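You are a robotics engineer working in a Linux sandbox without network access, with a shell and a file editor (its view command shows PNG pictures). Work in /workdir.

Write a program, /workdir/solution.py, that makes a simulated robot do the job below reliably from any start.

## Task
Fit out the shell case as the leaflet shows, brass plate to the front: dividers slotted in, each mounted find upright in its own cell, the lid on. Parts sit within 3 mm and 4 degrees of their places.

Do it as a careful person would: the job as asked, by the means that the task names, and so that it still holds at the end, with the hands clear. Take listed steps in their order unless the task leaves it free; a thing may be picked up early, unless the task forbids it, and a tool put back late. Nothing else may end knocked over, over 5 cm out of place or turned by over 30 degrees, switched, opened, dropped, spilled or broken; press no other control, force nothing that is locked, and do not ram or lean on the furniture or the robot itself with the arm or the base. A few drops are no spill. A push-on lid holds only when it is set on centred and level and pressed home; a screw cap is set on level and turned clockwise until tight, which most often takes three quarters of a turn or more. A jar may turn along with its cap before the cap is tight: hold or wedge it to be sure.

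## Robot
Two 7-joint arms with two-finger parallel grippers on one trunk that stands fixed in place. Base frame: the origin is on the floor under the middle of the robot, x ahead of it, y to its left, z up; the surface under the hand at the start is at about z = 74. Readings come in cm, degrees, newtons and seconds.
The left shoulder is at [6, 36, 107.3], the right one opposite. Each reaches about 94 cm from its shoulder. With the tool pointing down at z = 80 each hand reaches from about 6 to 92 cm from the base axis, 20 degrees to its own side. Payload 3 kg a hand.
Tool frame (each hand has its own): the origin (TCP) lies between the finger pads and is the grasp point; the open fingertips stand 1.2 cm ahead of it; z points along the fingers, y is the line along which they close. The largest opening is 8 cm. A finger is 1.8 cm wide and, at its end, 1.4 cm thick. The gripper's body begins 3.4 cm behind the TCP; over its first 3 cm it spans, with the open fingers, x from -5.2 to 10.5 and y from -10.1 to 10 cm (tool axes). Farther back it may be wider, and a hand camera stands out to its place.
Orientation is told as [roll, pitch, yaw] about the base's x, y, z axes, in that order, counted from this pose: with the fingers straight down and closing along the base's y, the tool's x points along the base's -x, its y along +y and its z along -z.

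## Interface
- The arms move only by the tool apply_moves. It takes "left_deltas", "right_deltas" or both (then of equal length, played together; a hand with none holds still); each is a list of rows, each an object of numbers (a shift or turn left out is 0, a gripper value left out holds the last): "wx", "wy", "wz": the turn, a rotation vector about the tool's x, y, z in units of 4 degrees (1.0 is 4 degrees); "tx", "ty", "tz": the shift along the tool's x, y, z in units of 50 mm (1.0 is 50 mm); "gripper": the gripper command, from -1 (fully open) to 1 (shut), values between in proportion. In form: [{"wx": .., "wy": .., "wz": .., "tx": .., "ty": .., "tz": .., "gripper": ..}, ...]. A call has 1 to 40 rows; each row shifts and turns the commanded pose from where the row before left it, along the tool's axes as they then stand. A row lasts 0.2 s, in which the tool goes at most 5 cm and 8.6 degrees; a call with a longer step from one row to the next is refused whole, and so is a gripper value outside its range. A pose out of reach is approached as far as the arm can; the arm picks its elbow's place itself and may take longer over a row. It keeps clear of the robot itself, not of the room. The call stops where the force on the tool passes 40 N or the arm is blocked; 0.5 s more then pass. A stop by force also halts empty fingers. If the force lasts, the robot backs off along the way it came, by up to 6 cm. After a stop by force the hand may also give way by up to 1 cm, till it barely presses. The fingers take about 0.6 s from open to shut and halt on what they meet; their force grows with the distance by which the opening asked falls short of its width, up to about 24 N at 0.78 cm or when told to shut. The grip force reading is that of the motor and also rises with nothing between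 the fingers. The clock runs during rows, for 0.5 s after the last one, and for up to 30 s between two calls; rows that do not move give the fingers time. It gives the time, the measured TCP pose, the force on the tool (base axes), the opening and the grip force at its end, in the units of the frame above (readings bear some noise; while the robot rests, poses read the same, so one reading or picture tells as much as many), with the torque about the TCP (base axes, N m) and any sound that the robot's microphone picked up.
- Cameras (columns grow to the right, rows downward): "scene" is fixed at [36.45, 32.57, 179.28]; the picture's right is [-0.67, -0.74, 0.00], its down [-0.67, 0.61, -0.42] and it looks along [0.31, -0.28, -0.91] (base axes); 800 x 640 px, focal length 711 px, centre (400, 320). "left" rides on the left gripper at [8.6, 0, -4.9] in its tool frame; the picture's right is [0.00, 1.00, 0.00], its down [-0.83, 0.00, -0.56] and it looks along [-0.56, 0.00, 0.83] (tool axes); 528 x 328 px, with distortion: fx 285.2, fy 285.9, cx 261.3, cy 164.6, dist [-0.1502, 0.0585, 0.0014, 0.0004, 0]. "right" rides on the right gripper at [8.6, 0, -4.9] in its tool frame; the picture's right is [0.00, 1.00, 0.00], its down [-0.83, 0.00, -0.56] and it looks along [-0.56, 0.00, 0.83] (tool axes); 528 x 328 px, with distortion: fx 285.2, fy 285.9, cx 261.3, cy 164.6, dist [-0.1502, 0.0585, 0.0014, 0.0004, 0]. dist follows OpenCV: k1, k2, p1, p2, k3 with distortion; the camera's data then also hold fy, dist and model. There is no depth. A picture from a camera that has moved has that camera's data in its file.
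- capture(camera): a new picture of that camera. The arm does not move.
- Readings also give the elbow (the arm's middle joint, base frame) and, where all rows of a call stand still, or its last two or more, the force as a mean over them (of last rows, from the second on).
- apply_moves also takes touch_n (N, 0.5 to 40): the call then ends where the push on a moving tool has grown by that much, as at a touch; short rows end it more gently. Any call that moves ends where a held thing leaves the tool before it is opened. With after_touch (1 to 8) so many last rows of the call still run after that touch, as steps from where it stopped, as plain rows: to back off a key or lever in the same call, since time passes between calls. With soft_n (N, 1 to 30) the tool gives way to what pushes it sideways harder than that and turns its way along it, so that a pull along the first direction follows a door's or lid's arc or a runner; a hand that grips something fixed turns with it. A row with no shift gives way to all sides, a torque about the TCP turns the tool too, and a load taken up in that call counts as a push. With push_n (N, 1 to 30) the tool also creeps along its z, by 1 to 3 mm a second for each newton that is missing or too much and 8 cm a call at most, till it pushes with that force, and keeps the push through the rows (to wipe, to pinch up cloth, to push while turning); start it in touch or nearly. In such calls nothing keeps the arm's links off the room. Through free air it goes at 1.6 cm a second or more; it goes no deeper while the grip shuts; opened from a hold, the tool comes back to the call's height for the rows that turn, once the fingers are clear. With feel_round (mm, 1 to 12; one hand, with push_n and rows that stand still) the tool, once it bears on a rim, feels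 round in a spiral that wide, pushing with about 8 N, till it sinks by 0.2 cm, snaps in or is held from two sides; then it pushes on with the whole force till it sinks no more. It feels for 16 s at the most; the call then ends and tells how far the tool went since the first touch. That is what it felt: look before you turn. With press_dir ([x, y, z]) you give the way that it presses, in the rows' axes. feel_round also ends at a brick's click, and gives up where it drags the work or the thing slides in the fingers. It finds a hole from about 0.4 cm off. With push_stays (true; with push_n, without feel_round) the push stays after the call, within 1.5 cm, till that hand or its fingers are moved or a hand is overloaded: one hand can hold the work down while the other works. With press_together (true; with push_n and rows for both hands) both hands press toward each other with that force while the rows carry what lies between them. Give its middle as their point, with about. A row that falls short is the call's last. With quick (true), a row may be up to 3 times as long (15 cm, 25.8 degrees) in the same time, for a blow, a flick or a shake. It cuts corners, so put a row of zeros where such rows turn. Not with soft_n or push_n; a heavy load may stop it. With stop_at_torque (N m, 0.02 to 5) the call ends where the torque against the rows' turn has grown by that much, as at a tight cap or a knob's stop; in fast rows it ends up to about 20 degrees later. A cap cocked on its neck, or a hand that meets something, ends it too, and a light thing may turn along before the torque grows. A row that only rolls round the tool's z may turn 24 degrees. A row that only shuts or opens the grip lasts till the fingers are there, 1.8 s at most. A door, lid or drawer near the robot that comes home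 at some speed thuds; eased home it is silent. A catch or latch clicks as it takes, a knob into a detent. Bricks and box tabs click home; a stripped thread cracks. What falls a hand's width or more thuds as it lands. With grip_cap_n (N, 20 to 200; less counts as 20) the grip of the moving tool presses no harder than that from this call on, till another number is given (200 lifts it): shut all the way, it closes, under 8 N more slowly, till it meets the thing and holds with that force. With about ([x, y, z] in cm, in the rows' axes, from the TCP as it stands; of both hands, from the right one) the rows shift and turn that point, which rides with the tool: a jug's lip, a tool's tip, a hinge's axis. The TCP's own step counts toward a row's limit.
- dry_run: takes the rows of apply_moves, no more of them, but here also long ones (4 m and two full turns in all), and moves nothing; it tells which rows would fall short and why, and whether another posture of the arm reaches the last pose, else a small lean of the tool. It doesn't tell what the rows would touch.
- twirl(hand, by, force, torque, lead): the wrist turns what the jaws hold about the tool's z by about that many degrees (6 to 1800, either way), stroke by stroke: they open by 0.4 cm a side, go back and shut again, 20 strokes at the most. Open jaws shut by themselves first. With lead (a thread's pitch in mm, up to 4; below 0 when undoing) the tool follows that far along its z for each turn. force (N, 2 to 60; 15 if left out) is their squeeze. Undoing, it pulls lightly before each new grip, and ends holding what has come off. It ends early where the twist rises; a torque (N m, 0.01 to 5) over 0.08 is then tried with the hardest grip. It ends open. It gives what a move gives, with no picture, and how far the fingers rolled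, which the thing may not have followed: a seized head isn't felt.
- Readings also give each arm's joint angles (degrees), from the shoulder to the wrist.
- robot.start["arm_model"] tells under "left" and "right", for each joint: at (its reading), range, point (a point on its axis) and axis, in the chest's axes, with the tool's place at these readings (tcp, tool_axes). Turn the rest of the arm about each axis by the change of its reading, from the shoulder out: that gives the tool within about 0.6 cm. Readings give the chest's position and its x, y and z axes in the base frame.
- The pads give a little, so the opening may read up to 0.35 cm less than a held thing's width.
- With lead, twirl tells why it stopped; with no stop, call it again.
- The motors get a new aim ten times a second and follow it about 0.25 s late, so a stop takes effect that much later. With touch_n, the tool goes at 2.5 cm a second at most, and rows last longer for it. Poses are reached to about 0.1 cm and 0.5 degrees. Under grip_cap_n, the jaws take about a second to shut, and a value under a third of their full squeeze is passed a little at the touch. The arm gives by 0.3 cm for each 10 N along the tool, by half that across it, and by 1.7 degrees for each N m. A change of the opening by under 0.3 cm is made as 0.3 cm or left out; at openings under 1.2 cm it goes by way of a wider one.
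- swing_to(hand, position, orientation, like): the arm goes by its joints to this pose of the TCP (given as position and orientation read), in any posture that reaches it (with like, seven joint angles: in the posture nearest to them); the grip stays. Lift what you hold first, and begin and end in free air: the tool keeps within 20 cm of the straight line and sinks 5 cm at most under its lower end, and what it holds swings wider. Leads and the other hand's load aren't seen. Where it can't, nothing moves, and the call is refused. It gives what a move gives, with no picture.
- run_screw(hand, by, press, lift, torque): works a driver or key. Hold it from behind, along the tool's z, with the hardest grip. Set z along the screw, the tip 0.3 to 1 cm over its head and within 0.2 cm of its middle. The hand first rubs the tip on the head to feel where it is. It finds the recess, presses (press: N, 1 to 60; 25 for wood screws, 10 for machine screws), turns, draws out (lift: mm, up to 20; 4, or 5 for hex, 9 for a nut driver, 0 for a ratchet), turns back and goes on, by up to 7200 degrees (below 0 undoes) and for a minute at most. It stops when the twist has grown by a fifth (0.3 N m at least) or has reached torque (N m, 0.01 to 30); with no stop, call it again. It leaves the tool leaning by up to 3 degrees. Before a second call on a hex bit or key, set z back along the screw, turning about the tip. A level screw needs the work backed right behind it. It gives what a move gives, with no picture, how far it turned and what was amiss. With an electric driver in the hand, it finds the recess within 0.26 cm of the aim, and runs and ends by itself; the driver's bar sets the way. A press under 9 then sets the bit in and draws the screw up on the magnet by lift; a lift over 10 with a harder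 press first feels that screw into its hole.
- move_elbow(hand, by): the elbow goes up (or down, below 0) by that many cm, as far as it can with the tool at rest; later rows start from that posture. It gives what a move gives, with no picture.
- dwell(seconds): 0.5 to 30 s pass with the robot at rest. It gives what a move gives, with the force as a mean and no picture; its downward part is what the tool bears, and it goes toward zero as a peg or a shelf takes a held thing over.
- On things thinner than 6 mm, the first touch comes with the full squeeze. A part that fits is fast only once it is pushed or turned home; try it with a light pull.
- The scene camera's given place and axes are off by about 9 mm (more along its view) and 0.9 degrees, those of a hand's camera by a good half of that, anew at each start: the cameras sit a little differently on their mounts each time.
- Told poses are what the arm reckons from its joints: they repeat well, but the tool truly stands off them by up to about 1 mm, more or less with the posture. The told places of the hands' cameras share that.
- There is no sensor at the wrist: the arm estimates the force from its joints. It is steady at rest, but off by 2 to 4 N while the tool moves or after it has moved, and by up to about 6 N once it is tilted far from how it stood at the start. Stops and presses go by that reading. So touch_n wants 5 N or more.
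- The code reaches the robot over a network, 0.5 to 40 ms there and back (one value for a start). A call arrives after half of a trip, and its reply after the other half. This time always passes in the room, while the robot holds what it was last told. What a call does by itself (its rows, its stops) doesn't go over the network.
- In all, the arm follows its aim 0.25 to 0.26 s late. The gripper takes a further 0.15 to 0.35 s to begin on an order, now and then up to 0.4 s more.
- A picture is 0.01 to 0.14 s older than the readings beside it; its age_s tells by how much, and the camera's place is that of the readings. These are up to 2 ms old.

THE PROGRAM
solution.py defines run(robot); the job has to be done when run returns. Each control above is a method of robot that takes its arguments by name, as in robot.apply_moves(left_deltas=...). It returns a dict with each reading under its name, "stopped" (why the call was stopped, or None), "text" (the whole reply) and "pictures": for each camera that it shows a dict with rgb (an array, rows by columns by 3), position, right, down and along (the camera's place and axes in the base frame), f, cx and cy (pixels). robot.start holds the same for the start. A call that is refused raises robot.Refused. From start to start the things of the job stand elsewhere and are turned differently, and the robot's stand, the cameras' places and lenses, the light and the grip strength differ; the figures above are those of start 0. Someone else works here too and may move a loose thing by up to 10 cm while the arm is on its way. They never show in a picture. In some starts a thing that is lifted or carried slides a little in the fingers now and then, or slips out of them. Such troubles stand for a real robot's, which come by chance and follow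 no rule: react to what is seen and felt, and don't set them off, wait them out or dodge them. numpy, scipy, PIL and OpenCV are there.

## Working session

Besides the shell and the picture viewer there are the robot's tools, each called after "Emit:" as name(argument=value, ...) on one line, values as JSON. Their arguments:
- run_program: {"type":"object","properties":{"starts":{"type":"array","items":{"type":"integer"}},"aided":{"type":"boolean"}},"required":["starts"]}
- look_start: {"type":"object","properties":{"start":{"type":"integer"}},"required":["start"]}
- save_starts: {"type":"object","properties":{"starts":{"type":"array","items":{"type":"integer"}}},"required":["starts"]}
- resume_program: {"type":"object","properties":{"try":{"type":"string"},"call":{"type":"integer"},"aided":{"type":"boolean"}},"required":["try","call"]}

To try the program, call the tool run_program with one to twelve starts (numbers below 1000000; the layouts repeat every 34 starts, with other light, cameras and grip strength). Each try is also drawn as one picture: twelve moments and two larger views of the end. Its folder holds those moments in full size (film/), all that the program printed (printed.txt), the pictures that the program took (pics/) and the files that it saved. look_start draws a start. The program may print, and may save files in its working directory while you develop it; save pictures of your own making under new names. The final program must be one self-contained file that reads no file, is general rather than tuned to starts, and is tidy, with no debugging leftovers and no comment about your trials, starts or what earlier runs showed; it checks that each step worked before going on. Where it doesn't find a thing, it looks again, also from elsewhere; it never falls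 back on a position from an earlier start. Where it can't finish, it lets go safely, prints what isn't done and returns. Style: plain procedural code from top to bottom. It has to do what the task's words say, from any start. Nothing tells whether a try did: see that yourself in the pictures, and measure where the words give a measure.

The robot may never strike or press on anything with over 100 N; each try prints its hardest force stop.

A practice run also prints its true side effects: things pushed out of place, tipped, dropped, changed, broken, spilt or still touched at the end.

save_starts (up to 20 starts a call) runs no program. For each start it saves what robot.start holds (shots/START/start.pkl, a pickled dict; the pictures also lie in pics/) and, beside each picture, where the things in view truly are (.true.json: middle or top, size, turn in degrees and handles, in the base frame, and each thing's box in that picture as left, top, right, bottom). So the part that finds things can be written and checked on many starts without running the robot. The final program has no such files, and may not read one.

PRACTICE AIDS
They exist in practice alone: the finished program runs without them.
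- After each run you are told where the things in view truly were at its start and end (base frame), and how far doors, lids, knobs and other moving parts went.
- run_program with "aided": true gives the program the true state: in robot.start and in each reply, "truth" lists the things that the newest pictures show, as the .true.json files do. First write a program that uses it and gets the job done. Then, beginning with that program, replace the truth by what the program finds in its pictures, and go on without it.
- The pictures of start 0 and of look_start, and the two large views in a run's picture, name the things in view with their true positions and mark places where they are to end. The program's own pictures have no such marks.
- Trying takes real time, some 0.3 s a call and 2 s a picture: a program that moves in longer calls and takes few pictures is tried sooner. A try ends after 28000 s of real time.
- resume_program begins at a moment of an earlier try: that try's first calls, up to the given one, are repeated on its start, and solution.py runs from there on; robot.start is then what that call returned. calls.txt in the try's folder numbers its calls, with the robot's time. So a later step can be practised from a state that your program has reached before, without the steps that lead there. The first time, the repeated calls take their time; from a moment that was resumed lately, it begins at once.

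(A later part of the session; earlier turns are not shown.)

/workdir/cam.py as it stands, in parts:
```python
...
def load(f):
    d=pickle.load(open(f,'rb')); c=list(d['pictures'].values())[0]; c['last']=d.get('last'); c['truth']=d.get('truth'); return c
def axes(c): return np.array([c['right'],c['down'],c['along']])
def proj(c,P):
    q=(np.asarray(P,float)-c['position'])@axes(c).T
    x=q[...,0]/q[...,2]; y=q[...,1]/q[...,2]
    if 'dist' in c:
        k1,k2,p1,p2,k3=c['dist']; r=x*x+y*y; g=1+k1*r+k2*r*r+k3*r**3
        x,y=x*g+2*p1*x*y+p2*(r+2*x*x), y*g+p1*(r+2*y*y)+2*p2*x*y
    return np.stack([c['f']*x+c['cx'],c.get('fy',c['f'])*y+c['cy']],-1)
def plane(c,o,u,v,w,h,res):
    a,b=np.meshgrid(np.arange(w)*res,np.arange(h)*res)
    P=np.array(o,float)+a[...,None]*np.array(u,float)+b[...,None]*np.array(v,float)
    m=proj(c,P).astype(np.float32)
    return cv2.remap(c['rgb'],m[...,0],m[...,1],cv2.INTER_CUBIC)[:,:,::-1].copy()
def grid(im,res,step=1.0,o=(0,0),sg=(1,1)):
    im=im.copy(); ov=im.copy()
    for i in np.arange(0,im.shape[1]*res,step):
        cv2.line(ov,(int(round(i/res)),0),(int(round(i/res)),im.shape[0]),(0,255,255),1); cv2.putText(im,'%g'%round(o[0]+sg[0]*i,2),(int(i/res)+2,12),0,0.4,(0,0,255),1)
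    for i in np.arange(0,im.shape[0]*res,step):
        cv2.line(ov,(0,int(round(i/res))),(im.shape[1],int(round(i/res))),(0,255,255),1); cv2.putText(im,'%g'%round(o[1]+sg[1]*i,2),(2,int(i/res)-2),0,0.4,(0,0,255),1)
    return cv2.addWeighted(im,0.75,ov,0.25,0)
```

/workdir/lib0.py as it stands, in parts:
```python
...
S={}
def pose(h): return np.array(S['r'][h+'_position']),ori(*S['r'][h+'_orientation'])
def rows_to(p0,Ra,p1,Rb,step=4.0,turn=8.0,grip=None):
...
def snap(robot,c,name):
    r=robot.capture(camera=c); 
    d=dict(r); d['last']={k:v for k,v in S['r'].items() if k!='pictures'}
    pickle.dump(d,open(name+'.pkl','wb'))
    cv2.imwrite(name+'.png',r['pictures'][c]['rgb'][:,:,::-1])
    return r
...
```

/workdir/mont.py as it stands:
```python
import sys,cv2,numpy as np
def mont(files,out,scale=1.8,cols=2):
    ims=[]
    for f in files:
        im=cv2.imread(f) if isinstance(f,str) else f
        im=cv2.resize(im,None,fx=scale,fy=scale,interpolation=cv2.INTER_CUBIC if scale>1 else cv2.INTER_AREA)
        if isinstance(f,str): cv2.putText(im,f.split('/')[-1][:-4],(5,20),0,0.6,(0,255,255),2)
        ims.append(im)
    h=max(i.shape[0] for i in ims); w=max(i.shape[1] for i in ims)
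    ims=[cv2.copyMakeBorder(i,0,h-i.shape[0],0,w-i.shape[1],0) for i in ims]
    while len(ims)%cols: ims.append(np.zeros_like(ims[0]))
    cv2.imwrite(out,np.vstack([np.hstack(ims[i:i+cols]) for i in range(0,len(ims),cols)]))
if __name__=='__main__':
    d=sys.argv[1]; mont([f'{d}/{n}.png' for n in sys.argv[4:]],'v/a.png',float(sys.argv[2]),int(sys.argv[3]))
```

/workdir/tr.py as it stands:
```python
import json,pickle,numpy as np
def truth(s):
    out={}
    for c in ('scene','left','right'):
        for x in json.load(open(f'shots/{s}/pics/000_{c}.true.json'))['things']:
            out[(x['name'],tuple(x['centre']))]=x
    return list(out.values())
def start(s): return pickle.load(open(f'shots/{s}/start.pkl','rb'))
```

View /workdir/runs/005_start0/film.png

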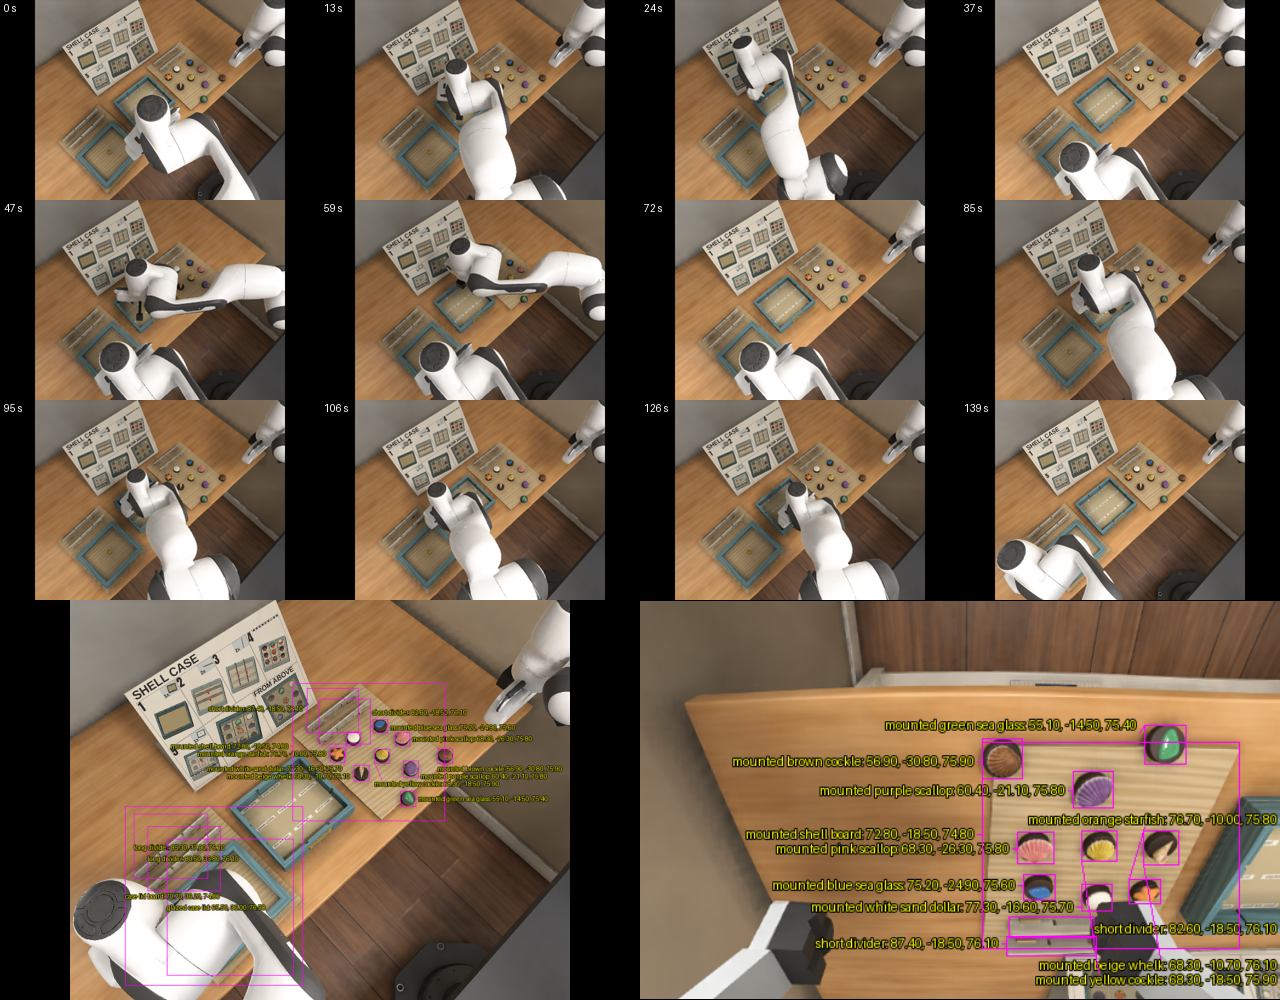

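View /workdir/v/b.png

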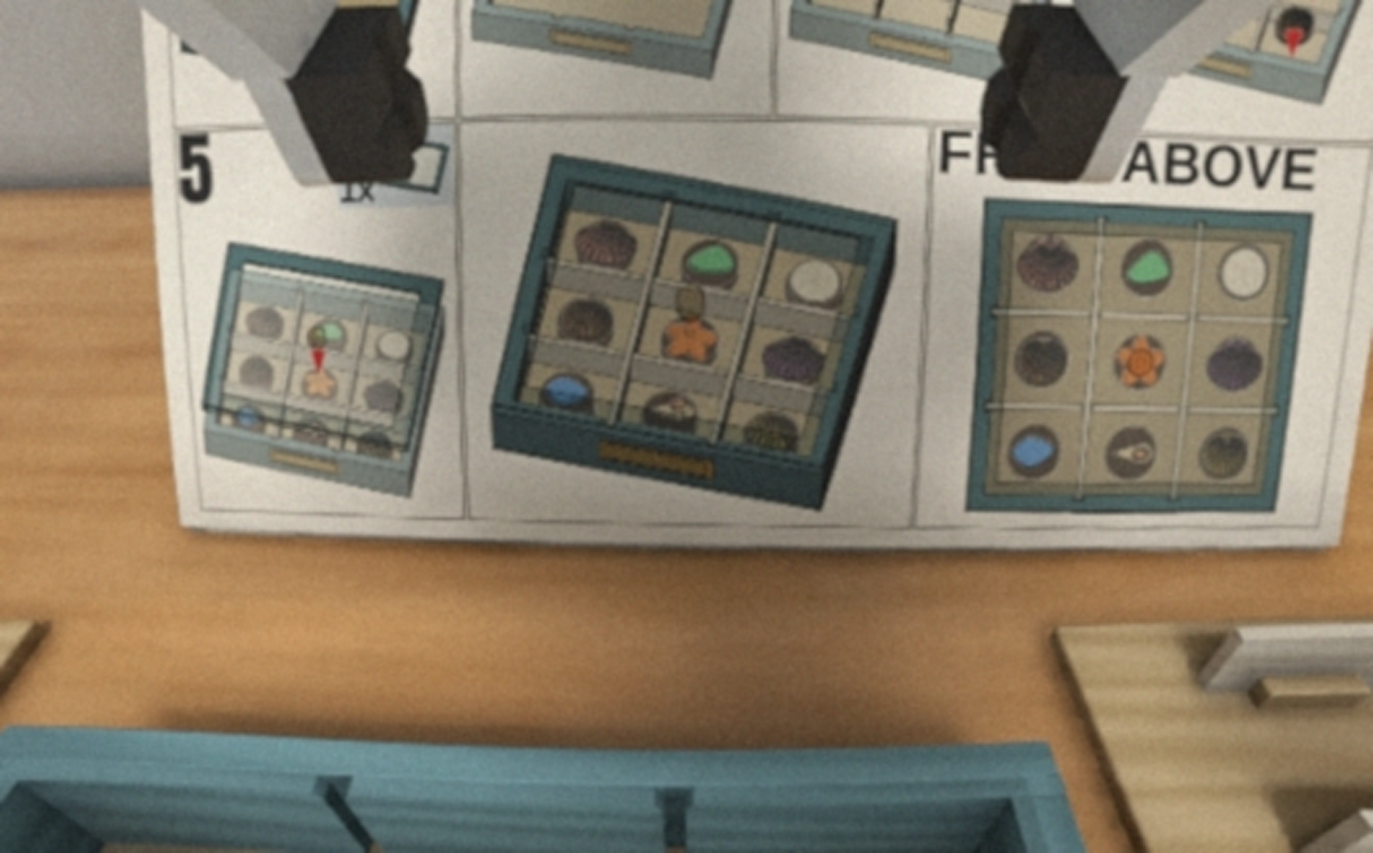

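```bash
cd /workdir; cat > lf.py <<'E'
from tr import *; from cam import *
ref=start(1)['pictures']['scene']
sift=cv2.SIFT_create()
def up(c): return cv2.resize(c['rgb'],None,fx=2,fy=2,interpolation=cv2.INTER_CUBIC)
m=np.zeros((1280,1600),np.uint8); cv2.fillPoly(m,[np.array([[165,25],[498,0],[503,160],[228,218]])*2],255)
k0,d0=sift.detectAndCompute(up(ref),m)
def hit(c,uv,z):
    d=axes(c).T@np.array([(uv[0]-c['cx'])/c['f'],(uv[1]-c['cy'])/c['f'],1]); return c['position']+d*(z-c['position'][2])/d[2]
tiles=[]
for s in range(34):
    c=start(s)['pictures']['scene']; k,d=sift.detectAndCompute(up(c),None)
    ms=[a for a,b in cv2.BFMatcher().knnMatch(d0,d,k=2) if a.distance<0.8*b.distance]
    H,_=cv2.findHomography(np.float32([k0[a.queryIdx].pt for a in ms]),np.float32([k[a.trainIdx].pt for a in ms]),cv2.RANSAC,3)
    w=cv2.warpPerspective(up(c),H,(1600,1280),flags=cv2.WARP_INVERSE_MAP|cv2.INTER_CUBIC)[175:355,795:990,::-1].copy()
    cv2.putText(w,str(s),(2,15),0,0.5,(0,0,255),2); tiles.append(w)
    cs=cv2.perspectiveTransform(np.float32([[[227*2,221*2],[506*2,163*2]]]),H)[0]/2
    t=[x for x in truth(s) if x['name']=='shell case']
    print(s,[hit(c,u,74.3)[:2].round(0).tolist() for u in cs],t[0]['centre'][:2] if t else '',end=' | ' if s%2==0 else '\n')
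tiles+=[tiles[0]*0]*2
cv2.imwrite('v/a.png',np.vstack([np.hstack(tiles[i*9:i*9+9]) for i in range(4)]))
E
python3 lf.py
```

```text
0 [[96.0, 23.0], [95.0, -20.0]] [73.8, 9.5] | 1 [[101.0, 23.0], [100.0, -18.0]] 
2 [[92.0, 42.0], [90.0, -0.0]] [73.8, 14.5] | 3 [[98.0, 14.0], [97.0, -28.0]] [73.8, -5.5]
4 [[94.0, 30.0], [93.0, -12.0]] [73.8, 4.5] | 5 [[92.0, 32.0], [99.0, -9.0]] [73.8, 4.5]
6 [[96.0, 16.0], [99.0, -26.0]]  | 7 [[94.0, 24.0], [95.0, -18.0]] [73.8, 4.5]
8 [[92.0, 28.0], [101.0, -13.0]] [73.8, 4.5] | 9 [[97.0, 23.0], [96.0, -19.0]] [73.8, -0.5]
10 [[93.0, 26.0], [91.0, -16.0]] [73.8, -0.5] | 11 [[92.0, 23.0], [99.0, -18.0]] 
12 [[98.0, 24.0], [98.0, -18.0]] [78.8, 4.5] | 13 [[92.0, 28.0], [91.0, -14.0]] [73.8, 4.5]
14 [[94.0, 16.0], [90.0, -26.0]] [73.8, -0.5] | 15 [[93.0, 26.0], [99.0, -16.0]] [73.8, 14.5]
16 [[101.0, 29.0], [99.0, -14.0]] [73.8, 4.5] | 17 [[94.0, 24.0], [100.0, -17.0]] [73.8, 4.5]
18 [[98.0, 20.0], [97.0, -21.0]] [73.8, 9.5] | 19 [[97.0, 24.0], [93.0, -16.0]] 
20 [[96.0, 22.0], [95.0, -20.0]] [73.8, 4.5] | 21 [[96.0, 28.0], [96.0, -15.0]] [73.8, 4.5]
22 [[94.0, 21.0], [93.0, -21.0]] [73.8, 4.5] | 23 [[94.0, 26.0], [92.0, -16.0]] [73.8, -0.5]
24 [[96.0, 29.0], [93.0, -13.0]] [73.8, 4.5] | 25 [[93.0, 30.0], [100.0, -11.0]] [73.8, 9.5]
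26 [[101.0, 36.0], [94.0, -6.0]] [73.8, 4.5] | 27 [[97.0, 15.0], [95.0, -28.0]] [73.8, 4.5]
28 [[95.0, 19.0], [96.0, -22.0]] [73.8, 4.5] | 29 [[93.0, 24.0], [93.0, -19.0]] 
30 [[91.0, 39.0], [89.0, -2.0]] [73.8, 14.5] | 31 [[97.0, 37.0], [93.0, -5.0]] [73.8, 9.5]
32 [[105.0, 36.0], [97.0, -6.0]] [78.8, 9.5] | 33 [[93.0, 25.0], [89.0, -16.0]] [73.8, 4.5]
```

View /workdir/v/a.png

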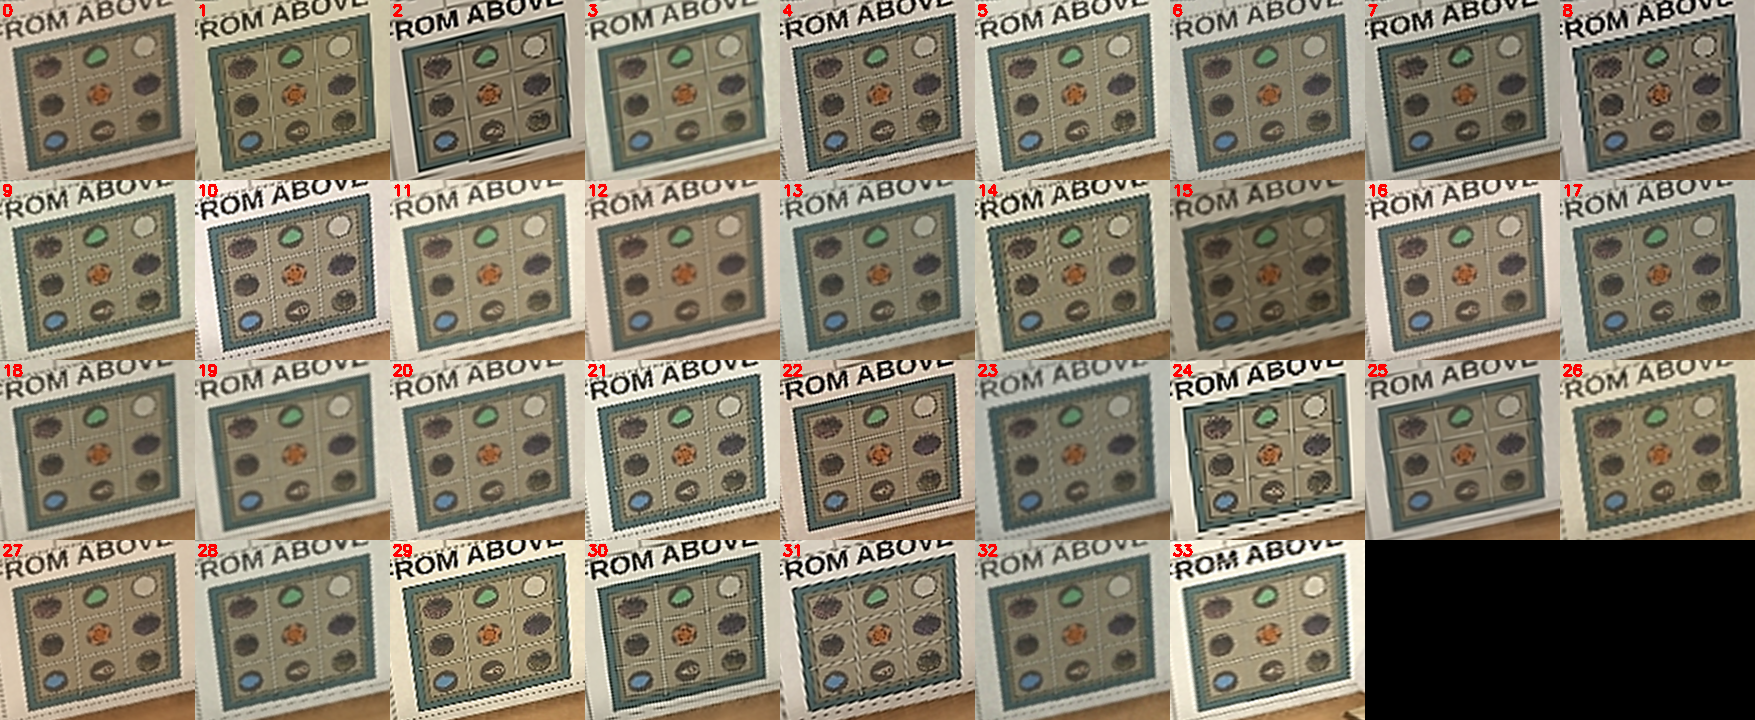

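```bash
cd /workdir; cat > fit0.py <<'E'
import numpy as np, cv2, pickle, sys
from scipy.spatial.transform import Rotation as Rot
from scipy.optimize import least_squares
from scipy.ndimage import map_coordinates, gaussian_filter1d
from cam import *
def corr(c,m):
    d=dict(c); A=axes(c); U,_,V=np.linalg.svd(A); A=U@V
    B=Rot.from_rotvec(m[:3],degrees=True).as_matrix().T@A
    d['position']=c['position']+A.T@m[3:]; d['right'],d['down'],d['along']=B; return d
def rz(a): return Rot.from_euler('z',a,degrees=True).as_matrix()
def measure(img,u,n,w,minc):
    s=np.arange(-w-2,w+2.01,0.25)
    q=u[:,None]+s[None,:,None]*n[:,None]
    t=np.stack([-n[:,1],n[:,0]],1)
    pr=sum(map_coordinates(img,[q[...,1]+k*t[:,None,1],q[...,0]+k*t[:,None,0]],order=1,mode='nearest') for k in (-1.5,-.5,.5,1.5))/4
    g=gaussian_filter1d(pr,2.5,axis=1,order=1)*4
    i=g[:,8:-8].argmax(1)+8; r=np.arange(len(u))
    a,b,c=g[r,i-1],g[r,i],g[r,i+1]
    off=s[i]+0.25*np.clip(0.5*(a-c)/np.minimum(a-2*b+c,-1e-6),-1,1)
    ok=(b>minc)&(i>8)&(i<len(s)-9)
    return u+off[:,None]*n,ok
def fingers(u):
    return (u[:,1]>246)&(np.abs(u[:,0]-262)>95)
# model: g = dims
names=['ox','oy','ix','iy','H','F','lx','ly','lw','lh','px','py','oxb','oyb','ixf','iyf']
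G0=dict(ox=10.3,oy=11.5,ix=9.1,iy=10.3,H=4.6,F=1.2,lx=2.4,ly=0,lw=2.9,lh=0.4,px=6.2,py=7.0,oxb=10.3,oyb=11.5,ixf=9.1,iyf=10.3)
def samples(G,eye):
    P=[];T=[];N=[];K=[]
    def add(p,t,n,k):
        P.append(p);T.append(np.tile(t,(len(p),1)));N.append(np.tile(n,(len(p),1)));K.append(np.full(len(p),k))
    for ax in (0,1):
        for sg in (-1,1):
            n=np.zeros(3);n[ax]=sg;t=np.zeros(3);t[1-ax]=1
            k='xy'[ax]; L=(11.5,10.3)[ax]; s=np.arange(-L+.5,L-.4,0.4)
            if eye[ax]*sg<(10.3,11.5)[ax]: add(n*G['o'+k]+s[:,None]*t+[0,0,G['H']],t,n,0)
            else: add(n*G['o'+k+'b']+s[:,None]*t,t,n,0)
            s=np.arange(-L+1.7,L-1.6,0.4); s=s[np.abs(np.abs(s)-(3.5,3.1)[ax])>0.7]
            if eye[ax]*sg<(9.1,10.3)[ax]: add(n*G['i'+k+'f']+s[:,None]*t+[0,0,G['F']],t,-n,1)
            else: add(n*G['i'+k]+s[:,None]*t+[0,0,G['H']],t,-n,2)
    for i in (-1,0,1):
        for j in (-1,0,1):
            c=np.array([i*G['px']+G['lx'],j*G['py']+G['ly'],G['F']])
            for sg in (-1,1):
                s=np.linspace(-2.6,2.6,8)
                add(c+[sg*G['lh'],0,0]+s[:,None]*np.array([0,1,0]),[0,1,0],[-sg,0,0],3)
                s=np.linspace(-.15,.15,3)
                add(c+[0,sg*G['lw'],0]+s[:,None]*np.array([1,0,0]),[1,0,0],[0,-sg,0],3)
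    return map(np.concatenate,(P,T,N,K))
def fit(cams,x0,free=(),G0=G0,kinds=(0,1,2,3),perview=False,ws=(14,7,3,2,2)):
    nv=len(cams)
    x=np.r_[np.zeros(6),x0,[G0[k] for k in free],np.zeros(6*nv if perview else 0)]
    def unpack(x):
        G=dict(G0); G.update(zip(free,x[10:10+len(free)])); return x[:6],np.array([x[6],x[7],x[9]]),rz(x[8]),G
    def cam_i(x,i):
        c=corr(cams[i],x[:6])
        return corr(c,x[10+len(free)+6*i:][:6]) if perview else c
    for w in ws:
        m,o,R,G=unpack(x); obs=[]
        for i,c0 in enumerate(cams):
            c=cam_i(x,i); eye=(c['position']-o)@R
            P,T,N,K=samples(G,eye); W=P@R.T+o
            u=proj(c,W); t=proj(c,W+0.01*T@R.T)-u; t/=np.linalg.norm(t,axis=1)[:,None]
            n=np.stack([-t[:,1],t[:,0]],1); n*=np.sign(((proj(c,W+0.01*N@R.T)-u)*n).sum(1))[:,None]
            q=(W-c['position'])@axes(c).T
            ok=(q[:,2]>3)&(np.abs(q[:,0]/q[:,2])<1.2)&(np.abs(q[:,1]/q[:,2])<.8)&(u[:,0]>4)&(u[:,0]<523)&(u[:,1]>4)&(u[:,1]<323)&~fingers(u)
            top=P+(eye-P)*((4.6-P[:,2])/(eye[2]-P[:,2]))[:,None]
            ok&=~np.isin(K,(1,3))|((np.abs(top[:,0])<8.9)&(np.abs(top[:,1])<10.1))
            ok&=np.isin(K,kinds)&((K<3)|(w<=3))
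            f=c0['rgb'].astype(np.float32)
            e,o1=measure(f[...,0]-f[...,2],u,n,w,5); e2,o2=measure(f[...,2],u,n,min(w,1.5),5)
            e[K==3]=e2[K==3]; ok&=np.where(K==3,o2,o1)
            obs.append((eye,ok,e[ok],n[ok],K[ok]))
        def res(x):
            m,o,R,G=unpack(x); r=[]
            for i,(eye,ok,e,n,K) in enumerate(obs):
                P=next(samples(G,eye))[ok]
                r.append(((proj(cam_i(x,i),P@R.T+o)-e)*n).sum(1))
            r.append(x[:3]/0.5*0.1); r.append(x[3:6]/.5*0.1)
            if perview: r.append(x[10+len(free):]*np.tile([10,10,10,20,20,20],nv))
            return np.concatenate(r)
        sol=least_squares(res,x,loss='soft_l1',f_scale=0.3,max_nfev=15); x=sol.x
    r=res(x); K=np.concatenate([o[4] for o in obs]); 
    print('n',len(K),'mad',[(k,round(float(np.median(np.abs(r[:len(K)][K==k]))),3),round(float(np.median(r[:len(K)][K==k])),3)) for k in set(K.tolist())])
    return x,unpack(x)[3],obs
if __name__=='__main__':
    np.set_printoptions(precision=3,suppress=True,linewidth=150)
    for h in ('left','right'):
        cams=[load(f'runs/005_start0/{h}_cal{k}.pkl') for k in range(12)]
        x,G,obs=fit(cams,[73.8,9.5,0,74],kinds=(0,1,2)); print(h,x)
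        x,G,obs=fit(cams,[73.8,9.5,0,74],free=['ox','oy','ix','iy','lx','ly','lw','lh','px','py','oxb','oyb','ixf','iyf']); print(h,x[:10],{k:round(float(v),3) for k,v in G.items()})
        np.save(f'm0_{h}.npy',x[:6])
E
time python3 fit0.py; python3 mont.py runs/005_start0 0.75 4 left_cal{0..11}
```

```text
n 3699 mad [(0, 0.254, 0.17), (1, 0.368, 0.359), (2, 0.208, 0.021)]
left [-0.089  0.281  0.083  0.112 -0.026 -0.222 73.747  9.456  0.29  74.149]
n 3705 mad [(0, 0.193, 0.029), (1, 0.215, 0.047), (2, 0.214, -0.041)]
left [-0.101  0.24   0.143  0.126 -0.04  -0.224 73.744  9.451  0.221 74.112] {'ox': 10.308, 'oy': 11.517, 'ix': 9.102, 'iy': 10.318, 'H': 4.6, 'F': 1.2, 'lx': 2417.294, 'ly': -7216.889, 'lw': -3365.503, 'lh': 1461.658, 'px': 6.2, 'py': 7.0, 'oxb': 10.279, 'oyb': 11.488, 'ixf': 9.158, 'iyf': 10.356}
n 3781 mad [(0, 0.219, 0.135), (1, 0.266, 0.247), (2, 0.156, 0.031)]
right [-0.066  0.066 -0.108 -0.203  0.298 -0.323 73.771  9.443  0.275 74.115]
n 3779 mad [(0, 0.182, 0.027), (1, 0.156, 0.027), (2, 0.174, -0.025)]
right [-0.154  0.046 -0.12  -0.209  0.235 -0.327 73.789  9.428  0.272 74.08 ] {'ox': 10.293, 'oy': 11.517, 'ix': 9.149, 'iy': 10.305, 'H': 4.6, 'F': 1.2, 'lx': 25860.61, 'ly': 5003.977, 'lw': 4681.312, 'lh': -8482.848, 'px': 6.2, 'py': 7.0, 'oxb': 10.333, 'oyb': 11.487, 'ixf': 9.133, 'iyf': 10.346}
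real	0m16.730s
user	0m23.766s
sys	0m0.096s
```

View /workdir/v/a.png

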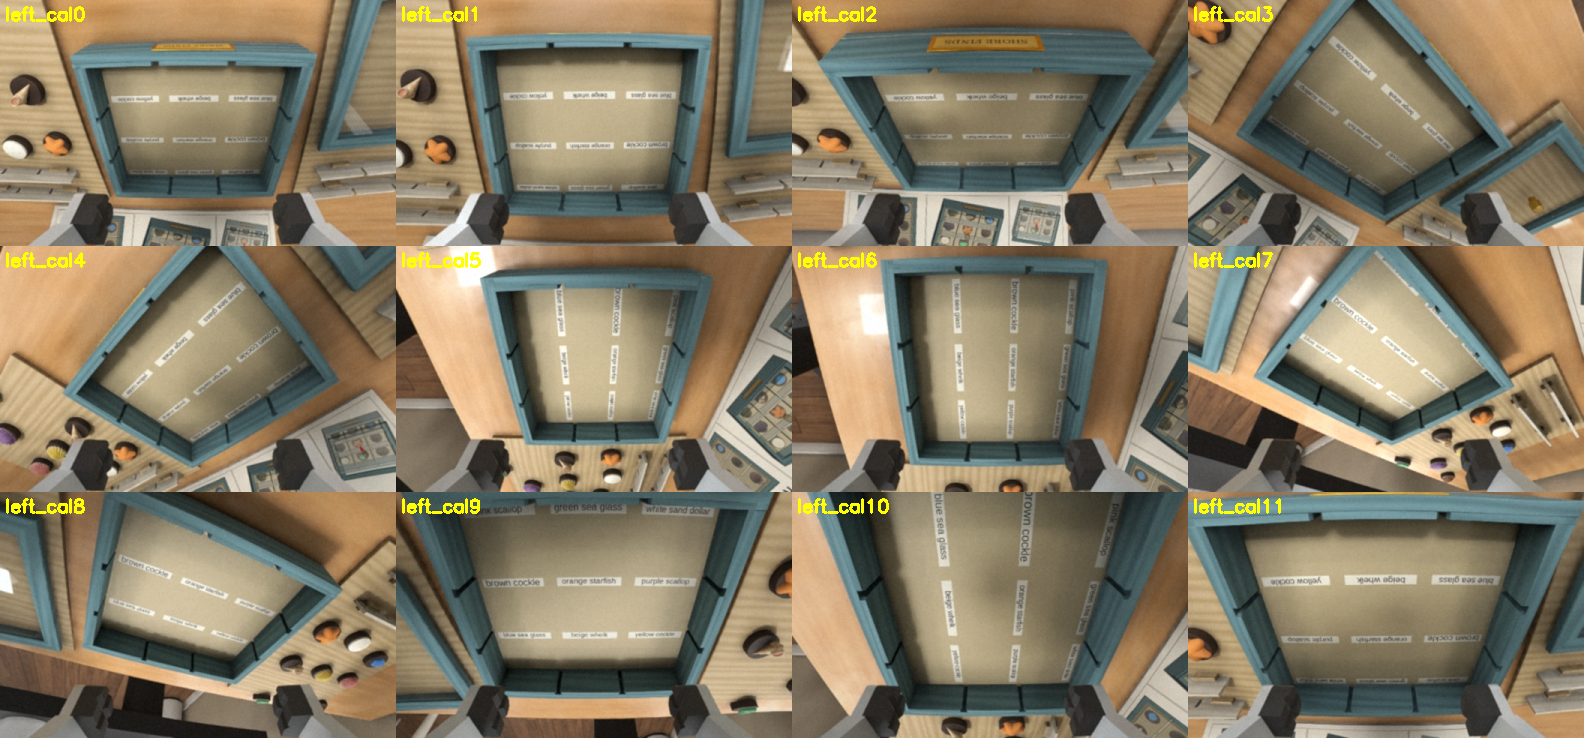

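```bash
cd /workdir; sed -i 's|            r.append(x\[:3\]/0.5\*0.1); |            r.append((x[10:10+len(free)]-[G0[k] for k in free])*1.0); r.append(x[:3]/0.5*0.1); |' fit0.py
cat > t1.py <<'E'
from fit0 import *
np.set_printoptions(precision=3,suppress=True,linewidth=150)
for h in ('left','right'):
    cams=[load(f'runs/005_start0/{h}_cal{k}.pkl') for k in range(12)]
    print([c['last'][h+'_orientation'] for c in cams][7:10])
    x,G,obs=fit(cams,[73.8,9.5,0,74],free=['ox','oy','ix','iy','lx','ly','lw','lh','px','py','oxb','oyb','ixf','iyf']); print(h,x[:10],{k:round(float(v),3) for k,v in G.items()})
    np.save(f'm0_{h}.npy',x[:6])
    for sub in ([0,1,5],[0,5,7],[1,6,7],[0,5,9],[1,3,6,7],[11,10],[11,10,9],[0,11,6,10]):
        x,_,_=fit([cams[k] for k in sub],[73.8,9.5,0,74],G0=G); print('   ',sub,x[:10])
E
python3 t1.py | grep -v '^n '
```

```text
[[-0.2, -9.9, -135.0], [0.3, -9.9, -155.3], [0.0, -0.1, 180.0]]
left [-0.095  0.233  0.142  0.133 -0.039 -0.219 73.745  9.452  0.224 74.111] {'ox': 10.306, 'oy': 11.514, 'ix': 9.101, 'iy': 10.313, 'H': 4.6, 'F': 1.2, 'lx': 2.296, 'ly': 0.004, 'lw': 2.898, 'lh': 0.442, 'px': 6.215, 'py': 7.019, 'oxb': 10.279, 'oyb': 11.485, 'ixf': 9.155, 'iyf': 10.354}
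    [0, 1, 5] [-0.092  0.279  0.135  0.121 -0.015 -0.237 73.75   9.453  0.257 74.135]
    [0, 5, 7] [-0.087  0.841 -0.602 -0.145 -0.012 -0.233 73.751  9.451  1.181 74.13 ]
    [1, 6, 7] [-0.029  0.274  0.01   0.097 -0.031 -0.158 73.732  9.433  0.366 74.051]
    [0, 5, 9] [-0.135  0.261  0.011  0.14   0.241 -0.636 73.752  9.451  0.35  74.622]
    [1, 3, 6, 7] [-0.074  0.202  0.086  0.139 -0.034 -0.214 73.745  9.442  0.282 74.099]
    [11, 10] [-0.075  1.155 -1.162 -0.167 -0.139 -0.097 73.725  9.492  1.809 73.961]
    [11, 10, 9] [-0.098 -1.113  2.098  0.592  2.525 -3.95  73.765  9.449 -2.166 78.648]
    [0, 11, 6, 10] [-0.12   0.26   0.173  0.116 -0.086 -0.178 73.734  9.452  0.211 74.059]
[[1.0, 3.8, 99.6], [1.1, 3.8, 101.1], [1.4, 3.0, 113.1]]
right [-0.102  0.014 -0.076 -0.185  0.258 -0.283 73.776  9.436  0.224 74.057] {'ox': 10.291, 'oy': 11.505, 'ix': 9.111, 'iy': 10.293, 'H': 4.6, 'F': 1.2, 'lx': 2.3, 'ly': 0.0, 'lw': 2.891, 'lh': 0.431, 'px': 6.209, 'py': 7.007, 'oxb': 10.288, 'oyb': 11.477, 'ixf': 9.131, 'iyf': 10.339}
    [0, 1, 5] [-0.137  0.229 -0.306 -0.275  0.192 -0.239 73.747  9.437  0.511 73.996]
    [0, 5, 7] [-0.145 -2.103  3.239  0.776  0.424 -0.545 73.747  9.383 -3.748 74.378]
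    [1, 6, 7] [-0.121 -0.028  0.036 -0.145  0.105 -0.018 73.765  9.436  0.084 73.755]
    [0, 5, 9] [-0.134 -0.653  0.971  0.126  0.773 -1.095 73.748  9.423 -1.048 75.026]
    [1, 3, 6, 7] [-0.098 -0.013  0.056 -0.163  0.255 -0.279 73.777  9.434  0.077 74.058]
    [11, 10] [-0.087 -0.492  0.588 -0.029  0.058  0.044 73.793  9.424 -0.589 73.679]
    [11, 10, 9] [-0.104 -0.243  0.204 -0.104  0.147 -0.099 73.791  9.432 -0.148 73.848]
    [0, 11, 6, 10] [-0.127  0.032 -0.134 -0.189  0.158 -0.129 73.785  9.437  0.285 73.882]
```

```bash
cd /workdir; python3 -c "
from cam import *
for h in ('left','right'):
  for k in range(5,12):
    l=load(f'runs/005_start0/{h}_cal{k}.pkl')['last']; print(h,k,l[h+'_position'],l[h+'_orientation'],l[h+'_joint angles'],l[h+'_elbow'],[v for kk,v in l.items() if 'allow' in kk])
"
```

```text
left 5 [72.99, 15.51, 92.67] [0.3, 0.0, -90.1] [0.2, 37.0, 20.8, 89.4, -15.0, 56.1, -64.6] [31.19, 33.01, 127.89] [[160.0, -200.0]]
left 6 [73.03, 10.38, 91.66] [-0.2, 15.1, -90.0] [13.6, 44.6, 15.0, 75.4, -25.7, 70.0, -54.1] [32.61, 27.41, 124.21] [[160.0, -200.0]]
left 7 [79.25, 15.7, 91.28] [-0.2, -9.9, -135.0] [-2.4, 57.6, 29.1, 57.5, -16.3, 74.6, -114.5] [36.71, 33.29, 118.19] [[100.0, -250.0]]
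left 8 [80.3, 12.94, 91.3] [0.3, -9.9, -155.3] [8.3, 72.5, 27.0, 26.8, -18.6, 90.3, -135.5] [37.49, 27.6, 109.81] [[70.0, -260.0]]
left 9 [75.6, 9.47, 87.71] [0.0, -0.1, 180.0] [0.2, 52.4, 30.0, 74.0, -27.1, 60.6, -146.3] [35.41, 31.81, 120.9] [[70.0, -290.0]]
left 10 [73.08, 11.04, 86.07] [0.0, -0.3, -90.0] [8.4, 44.6, 15.1, 85.4, -13.2, 51.6, -62.5] [33.31, 29.79, 124.19] [[160.0, -210.0]]
left 11 [71.45, 9.49, 85.9] [0.3, 0.2, 0.0] [22.9, 42.2, -1.1, 88.2, 0.7, 50.0, 21.7] [31.19, 25.5, 125.19] [[250.0, -120.0]]
right 5 [73.04, 3.55, 92.57] [0.1, 0.3, 90.0] [17.0, 56.2, 24.8, 56.9, -21.8, 71.1, -51.1] [34.1, -23.78, 118.7] [[180.0, -160.0]]
right 6 [72.86, 6.07, 92.15] [-0.1, 7.5, 90.0] [28.4, 71.6, 20.3, 26.3, -25.4, 88.0, -52.3] [33.18, -18.11, 109.88] [[170.0, -160.0]]
right 7 [74.04, 5.38, 91.93] [1.0, 3.8, 99.6] [26.0, 71.7, 22.2, 27.1, -24.2, 85.6, -63.3] [33.7, -19.0, 110.0] [[180.0, -140.0]]
right 8 [74.04, 5.34, 91.9] [1.1, 3.8, 101.1] [26.0, 72.1, 22.7, 26.5, -24.7, 86.0, -64.8] [33.7, -18.89, 109.8] [[180.0, -140.0]]
right 9 [74.05, 5.85, 91.31] [1.4, 3.0, 113.1] [27.4, 71.8, 17.6, 27.3, -19.5, 84.1, -77.3] [33.7, -18.81, 109.7] [[200.0, -130.0]]
right 10 [73.01, 7.98, 85.98] [-0.3, 0.0, 90.1] [27.0, 68.4, 15.1, 41.7, -15.0, 71.0, -52.5] [33.81, -19.4, 111.52] [[180.0, -160.0]]
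right 11 [71.53, 9.47, 85.99] [0.0, 0.1, -0.3] [33.2, 65.7, 3.4, 45.3, -3.3, 69.1, 36.0] [32.7, -18.0, 112.81] [[90.0, -250.0]]
```

```bash
cd /workdir; cat > t2.py <<'E'
from fit0 import *
ml,mr=np.load('m0_left.npy'),np.load('m0_right.npy')
L=lambda n,m: corr(load(f'runs/004_start0/{n}.pkl'),m)
r=0.0125
R=rz(6); u=R@[1,0,0]; v=R@[0,1,0]; o=np.array([81.1,39,0])
c=L('long_c',ml); print(c['position'])
a=grid(plane(c,o-2*u+11.5*v+[0,0,75.8],u,-v,680,720,r),r,0.5,(-2,11.5),(1,-1))
c=L('long_b',ml)
b=grid(plane(c,o-0.2*u+11.5*v+[0,0,78.2],-v,[0,0,-1],900,360,r),r,0.5,(11.5,78.2),(-1,-1))
c=L('short_a',mr)
d=grid(plane(c,[82.4,-18.5+10.5,78.2],[0,-1,0],[0,0,-1],900,360,r),r,0.5,(10.5,78.2),(-1,-1))
cv2.imwrite('v/a.png',np.hstack([a,np.vstack([b,d])]))
E
python3 t2.py
```

```text
[81.10195611 52.73611225 87.26915899]
```

View /workdir/v/a.png

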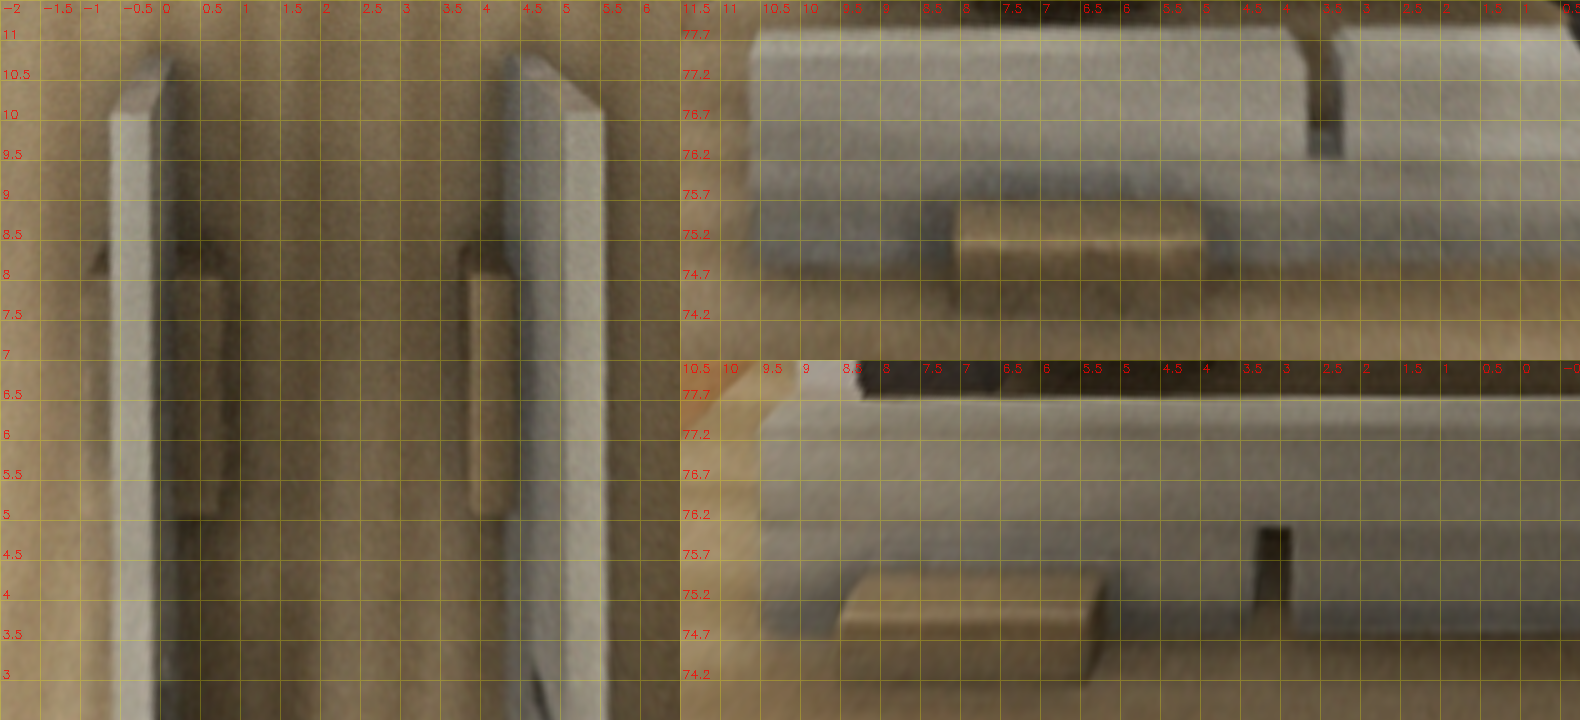

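```bash
cd /workdir; cat > t2.py <<'E'
from fit0 import *
ml,mr=np.load('m0_left.npy'),np.load('m0_right.npy')
L=lambda n,m: corr(load(f'runs/{n}.pkl'),m)
r=0.008
o=np.array([73.75,9.45,74.11])
c=L('004_start0/case_c',ml); print(c['position'])
a=grid(plane(c,o+[-7.8,5,4.6],[0,-1,0],[-1,0,0],375,375,r),r,0.25,(5,-7.8),(-1,-1))
c=L('004_start0/case_d',ml); print(c['position'])
b=grid(plane(c,o+[-4.6,12,4.6],[1,0,0],[0,-1,0],375,375,r),r,0.25,(-4.6,12),(1,-1))
c=L('005_start0/leaf_b',ml); print(c['position'])
d=grid(plane(c,o+[9.1,-2,5.5],[0,-1,0],[0,0,-1],375,375,r),r,0.25,(-2,5.5),(-1,-1))
c=L('004_start0/case_e',ml); print(c['position'])
e=grid(plane(c,o+[-4.6,-10.3,5.5],[1,0,0],[0,0,-1],375,375,r),r,0.25,(-4.6,5.5),(1,-1))
r=0.016
c=L('004_start0/finds_b',mr); print(c['position'])
f=grid(plane(c,[68.3+3,-10.7+3,76.2],[0,-1,0],[-1,0,0],375,375,r),r,0.5,(3,3),(-1,-1))
g=grid(plane(c,[68.3,-18.5+3,79],[0,-1,0],[0,0,-1],375,375,r),r,0.5,(3,79),(-1,-1))
c=L('004_start0/lid_a',ml); print(c['position'])
h=grid(plane(c,[66.2,37.4+3,80],[0,-1,0],[0,0,-1],375,375,r),r,0.5,(3,80),(-1,-1))
c=L('004_start0/lid_b',ml); R=rz(6)
i=grid(plane(c,np.array([66.2,37.4,78.5])+R@[-10.3,-7,0],R@[0,-1,0],[0,0,-1],375,375,r),r,0.5,(-7,78.5),(-1,-1))
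cv2.imwrite('v/a.png',np.vstack([np.hstack([a,b,d,e]),np.hstack([f,g,h,i])]))
E
python3 t2.py
```

```text
[63.20525393  9.59277442 90.25981126]
[69.96148933 24.79630567 89.92935534]
[76.53421888  5.57255804 93.38589218]
[70.2128168  12.88591691 89.11863369]
[ 57.42460982 -18.08415605  87.31934589]
[55.1542928  37.24322377 89.16849835]
```

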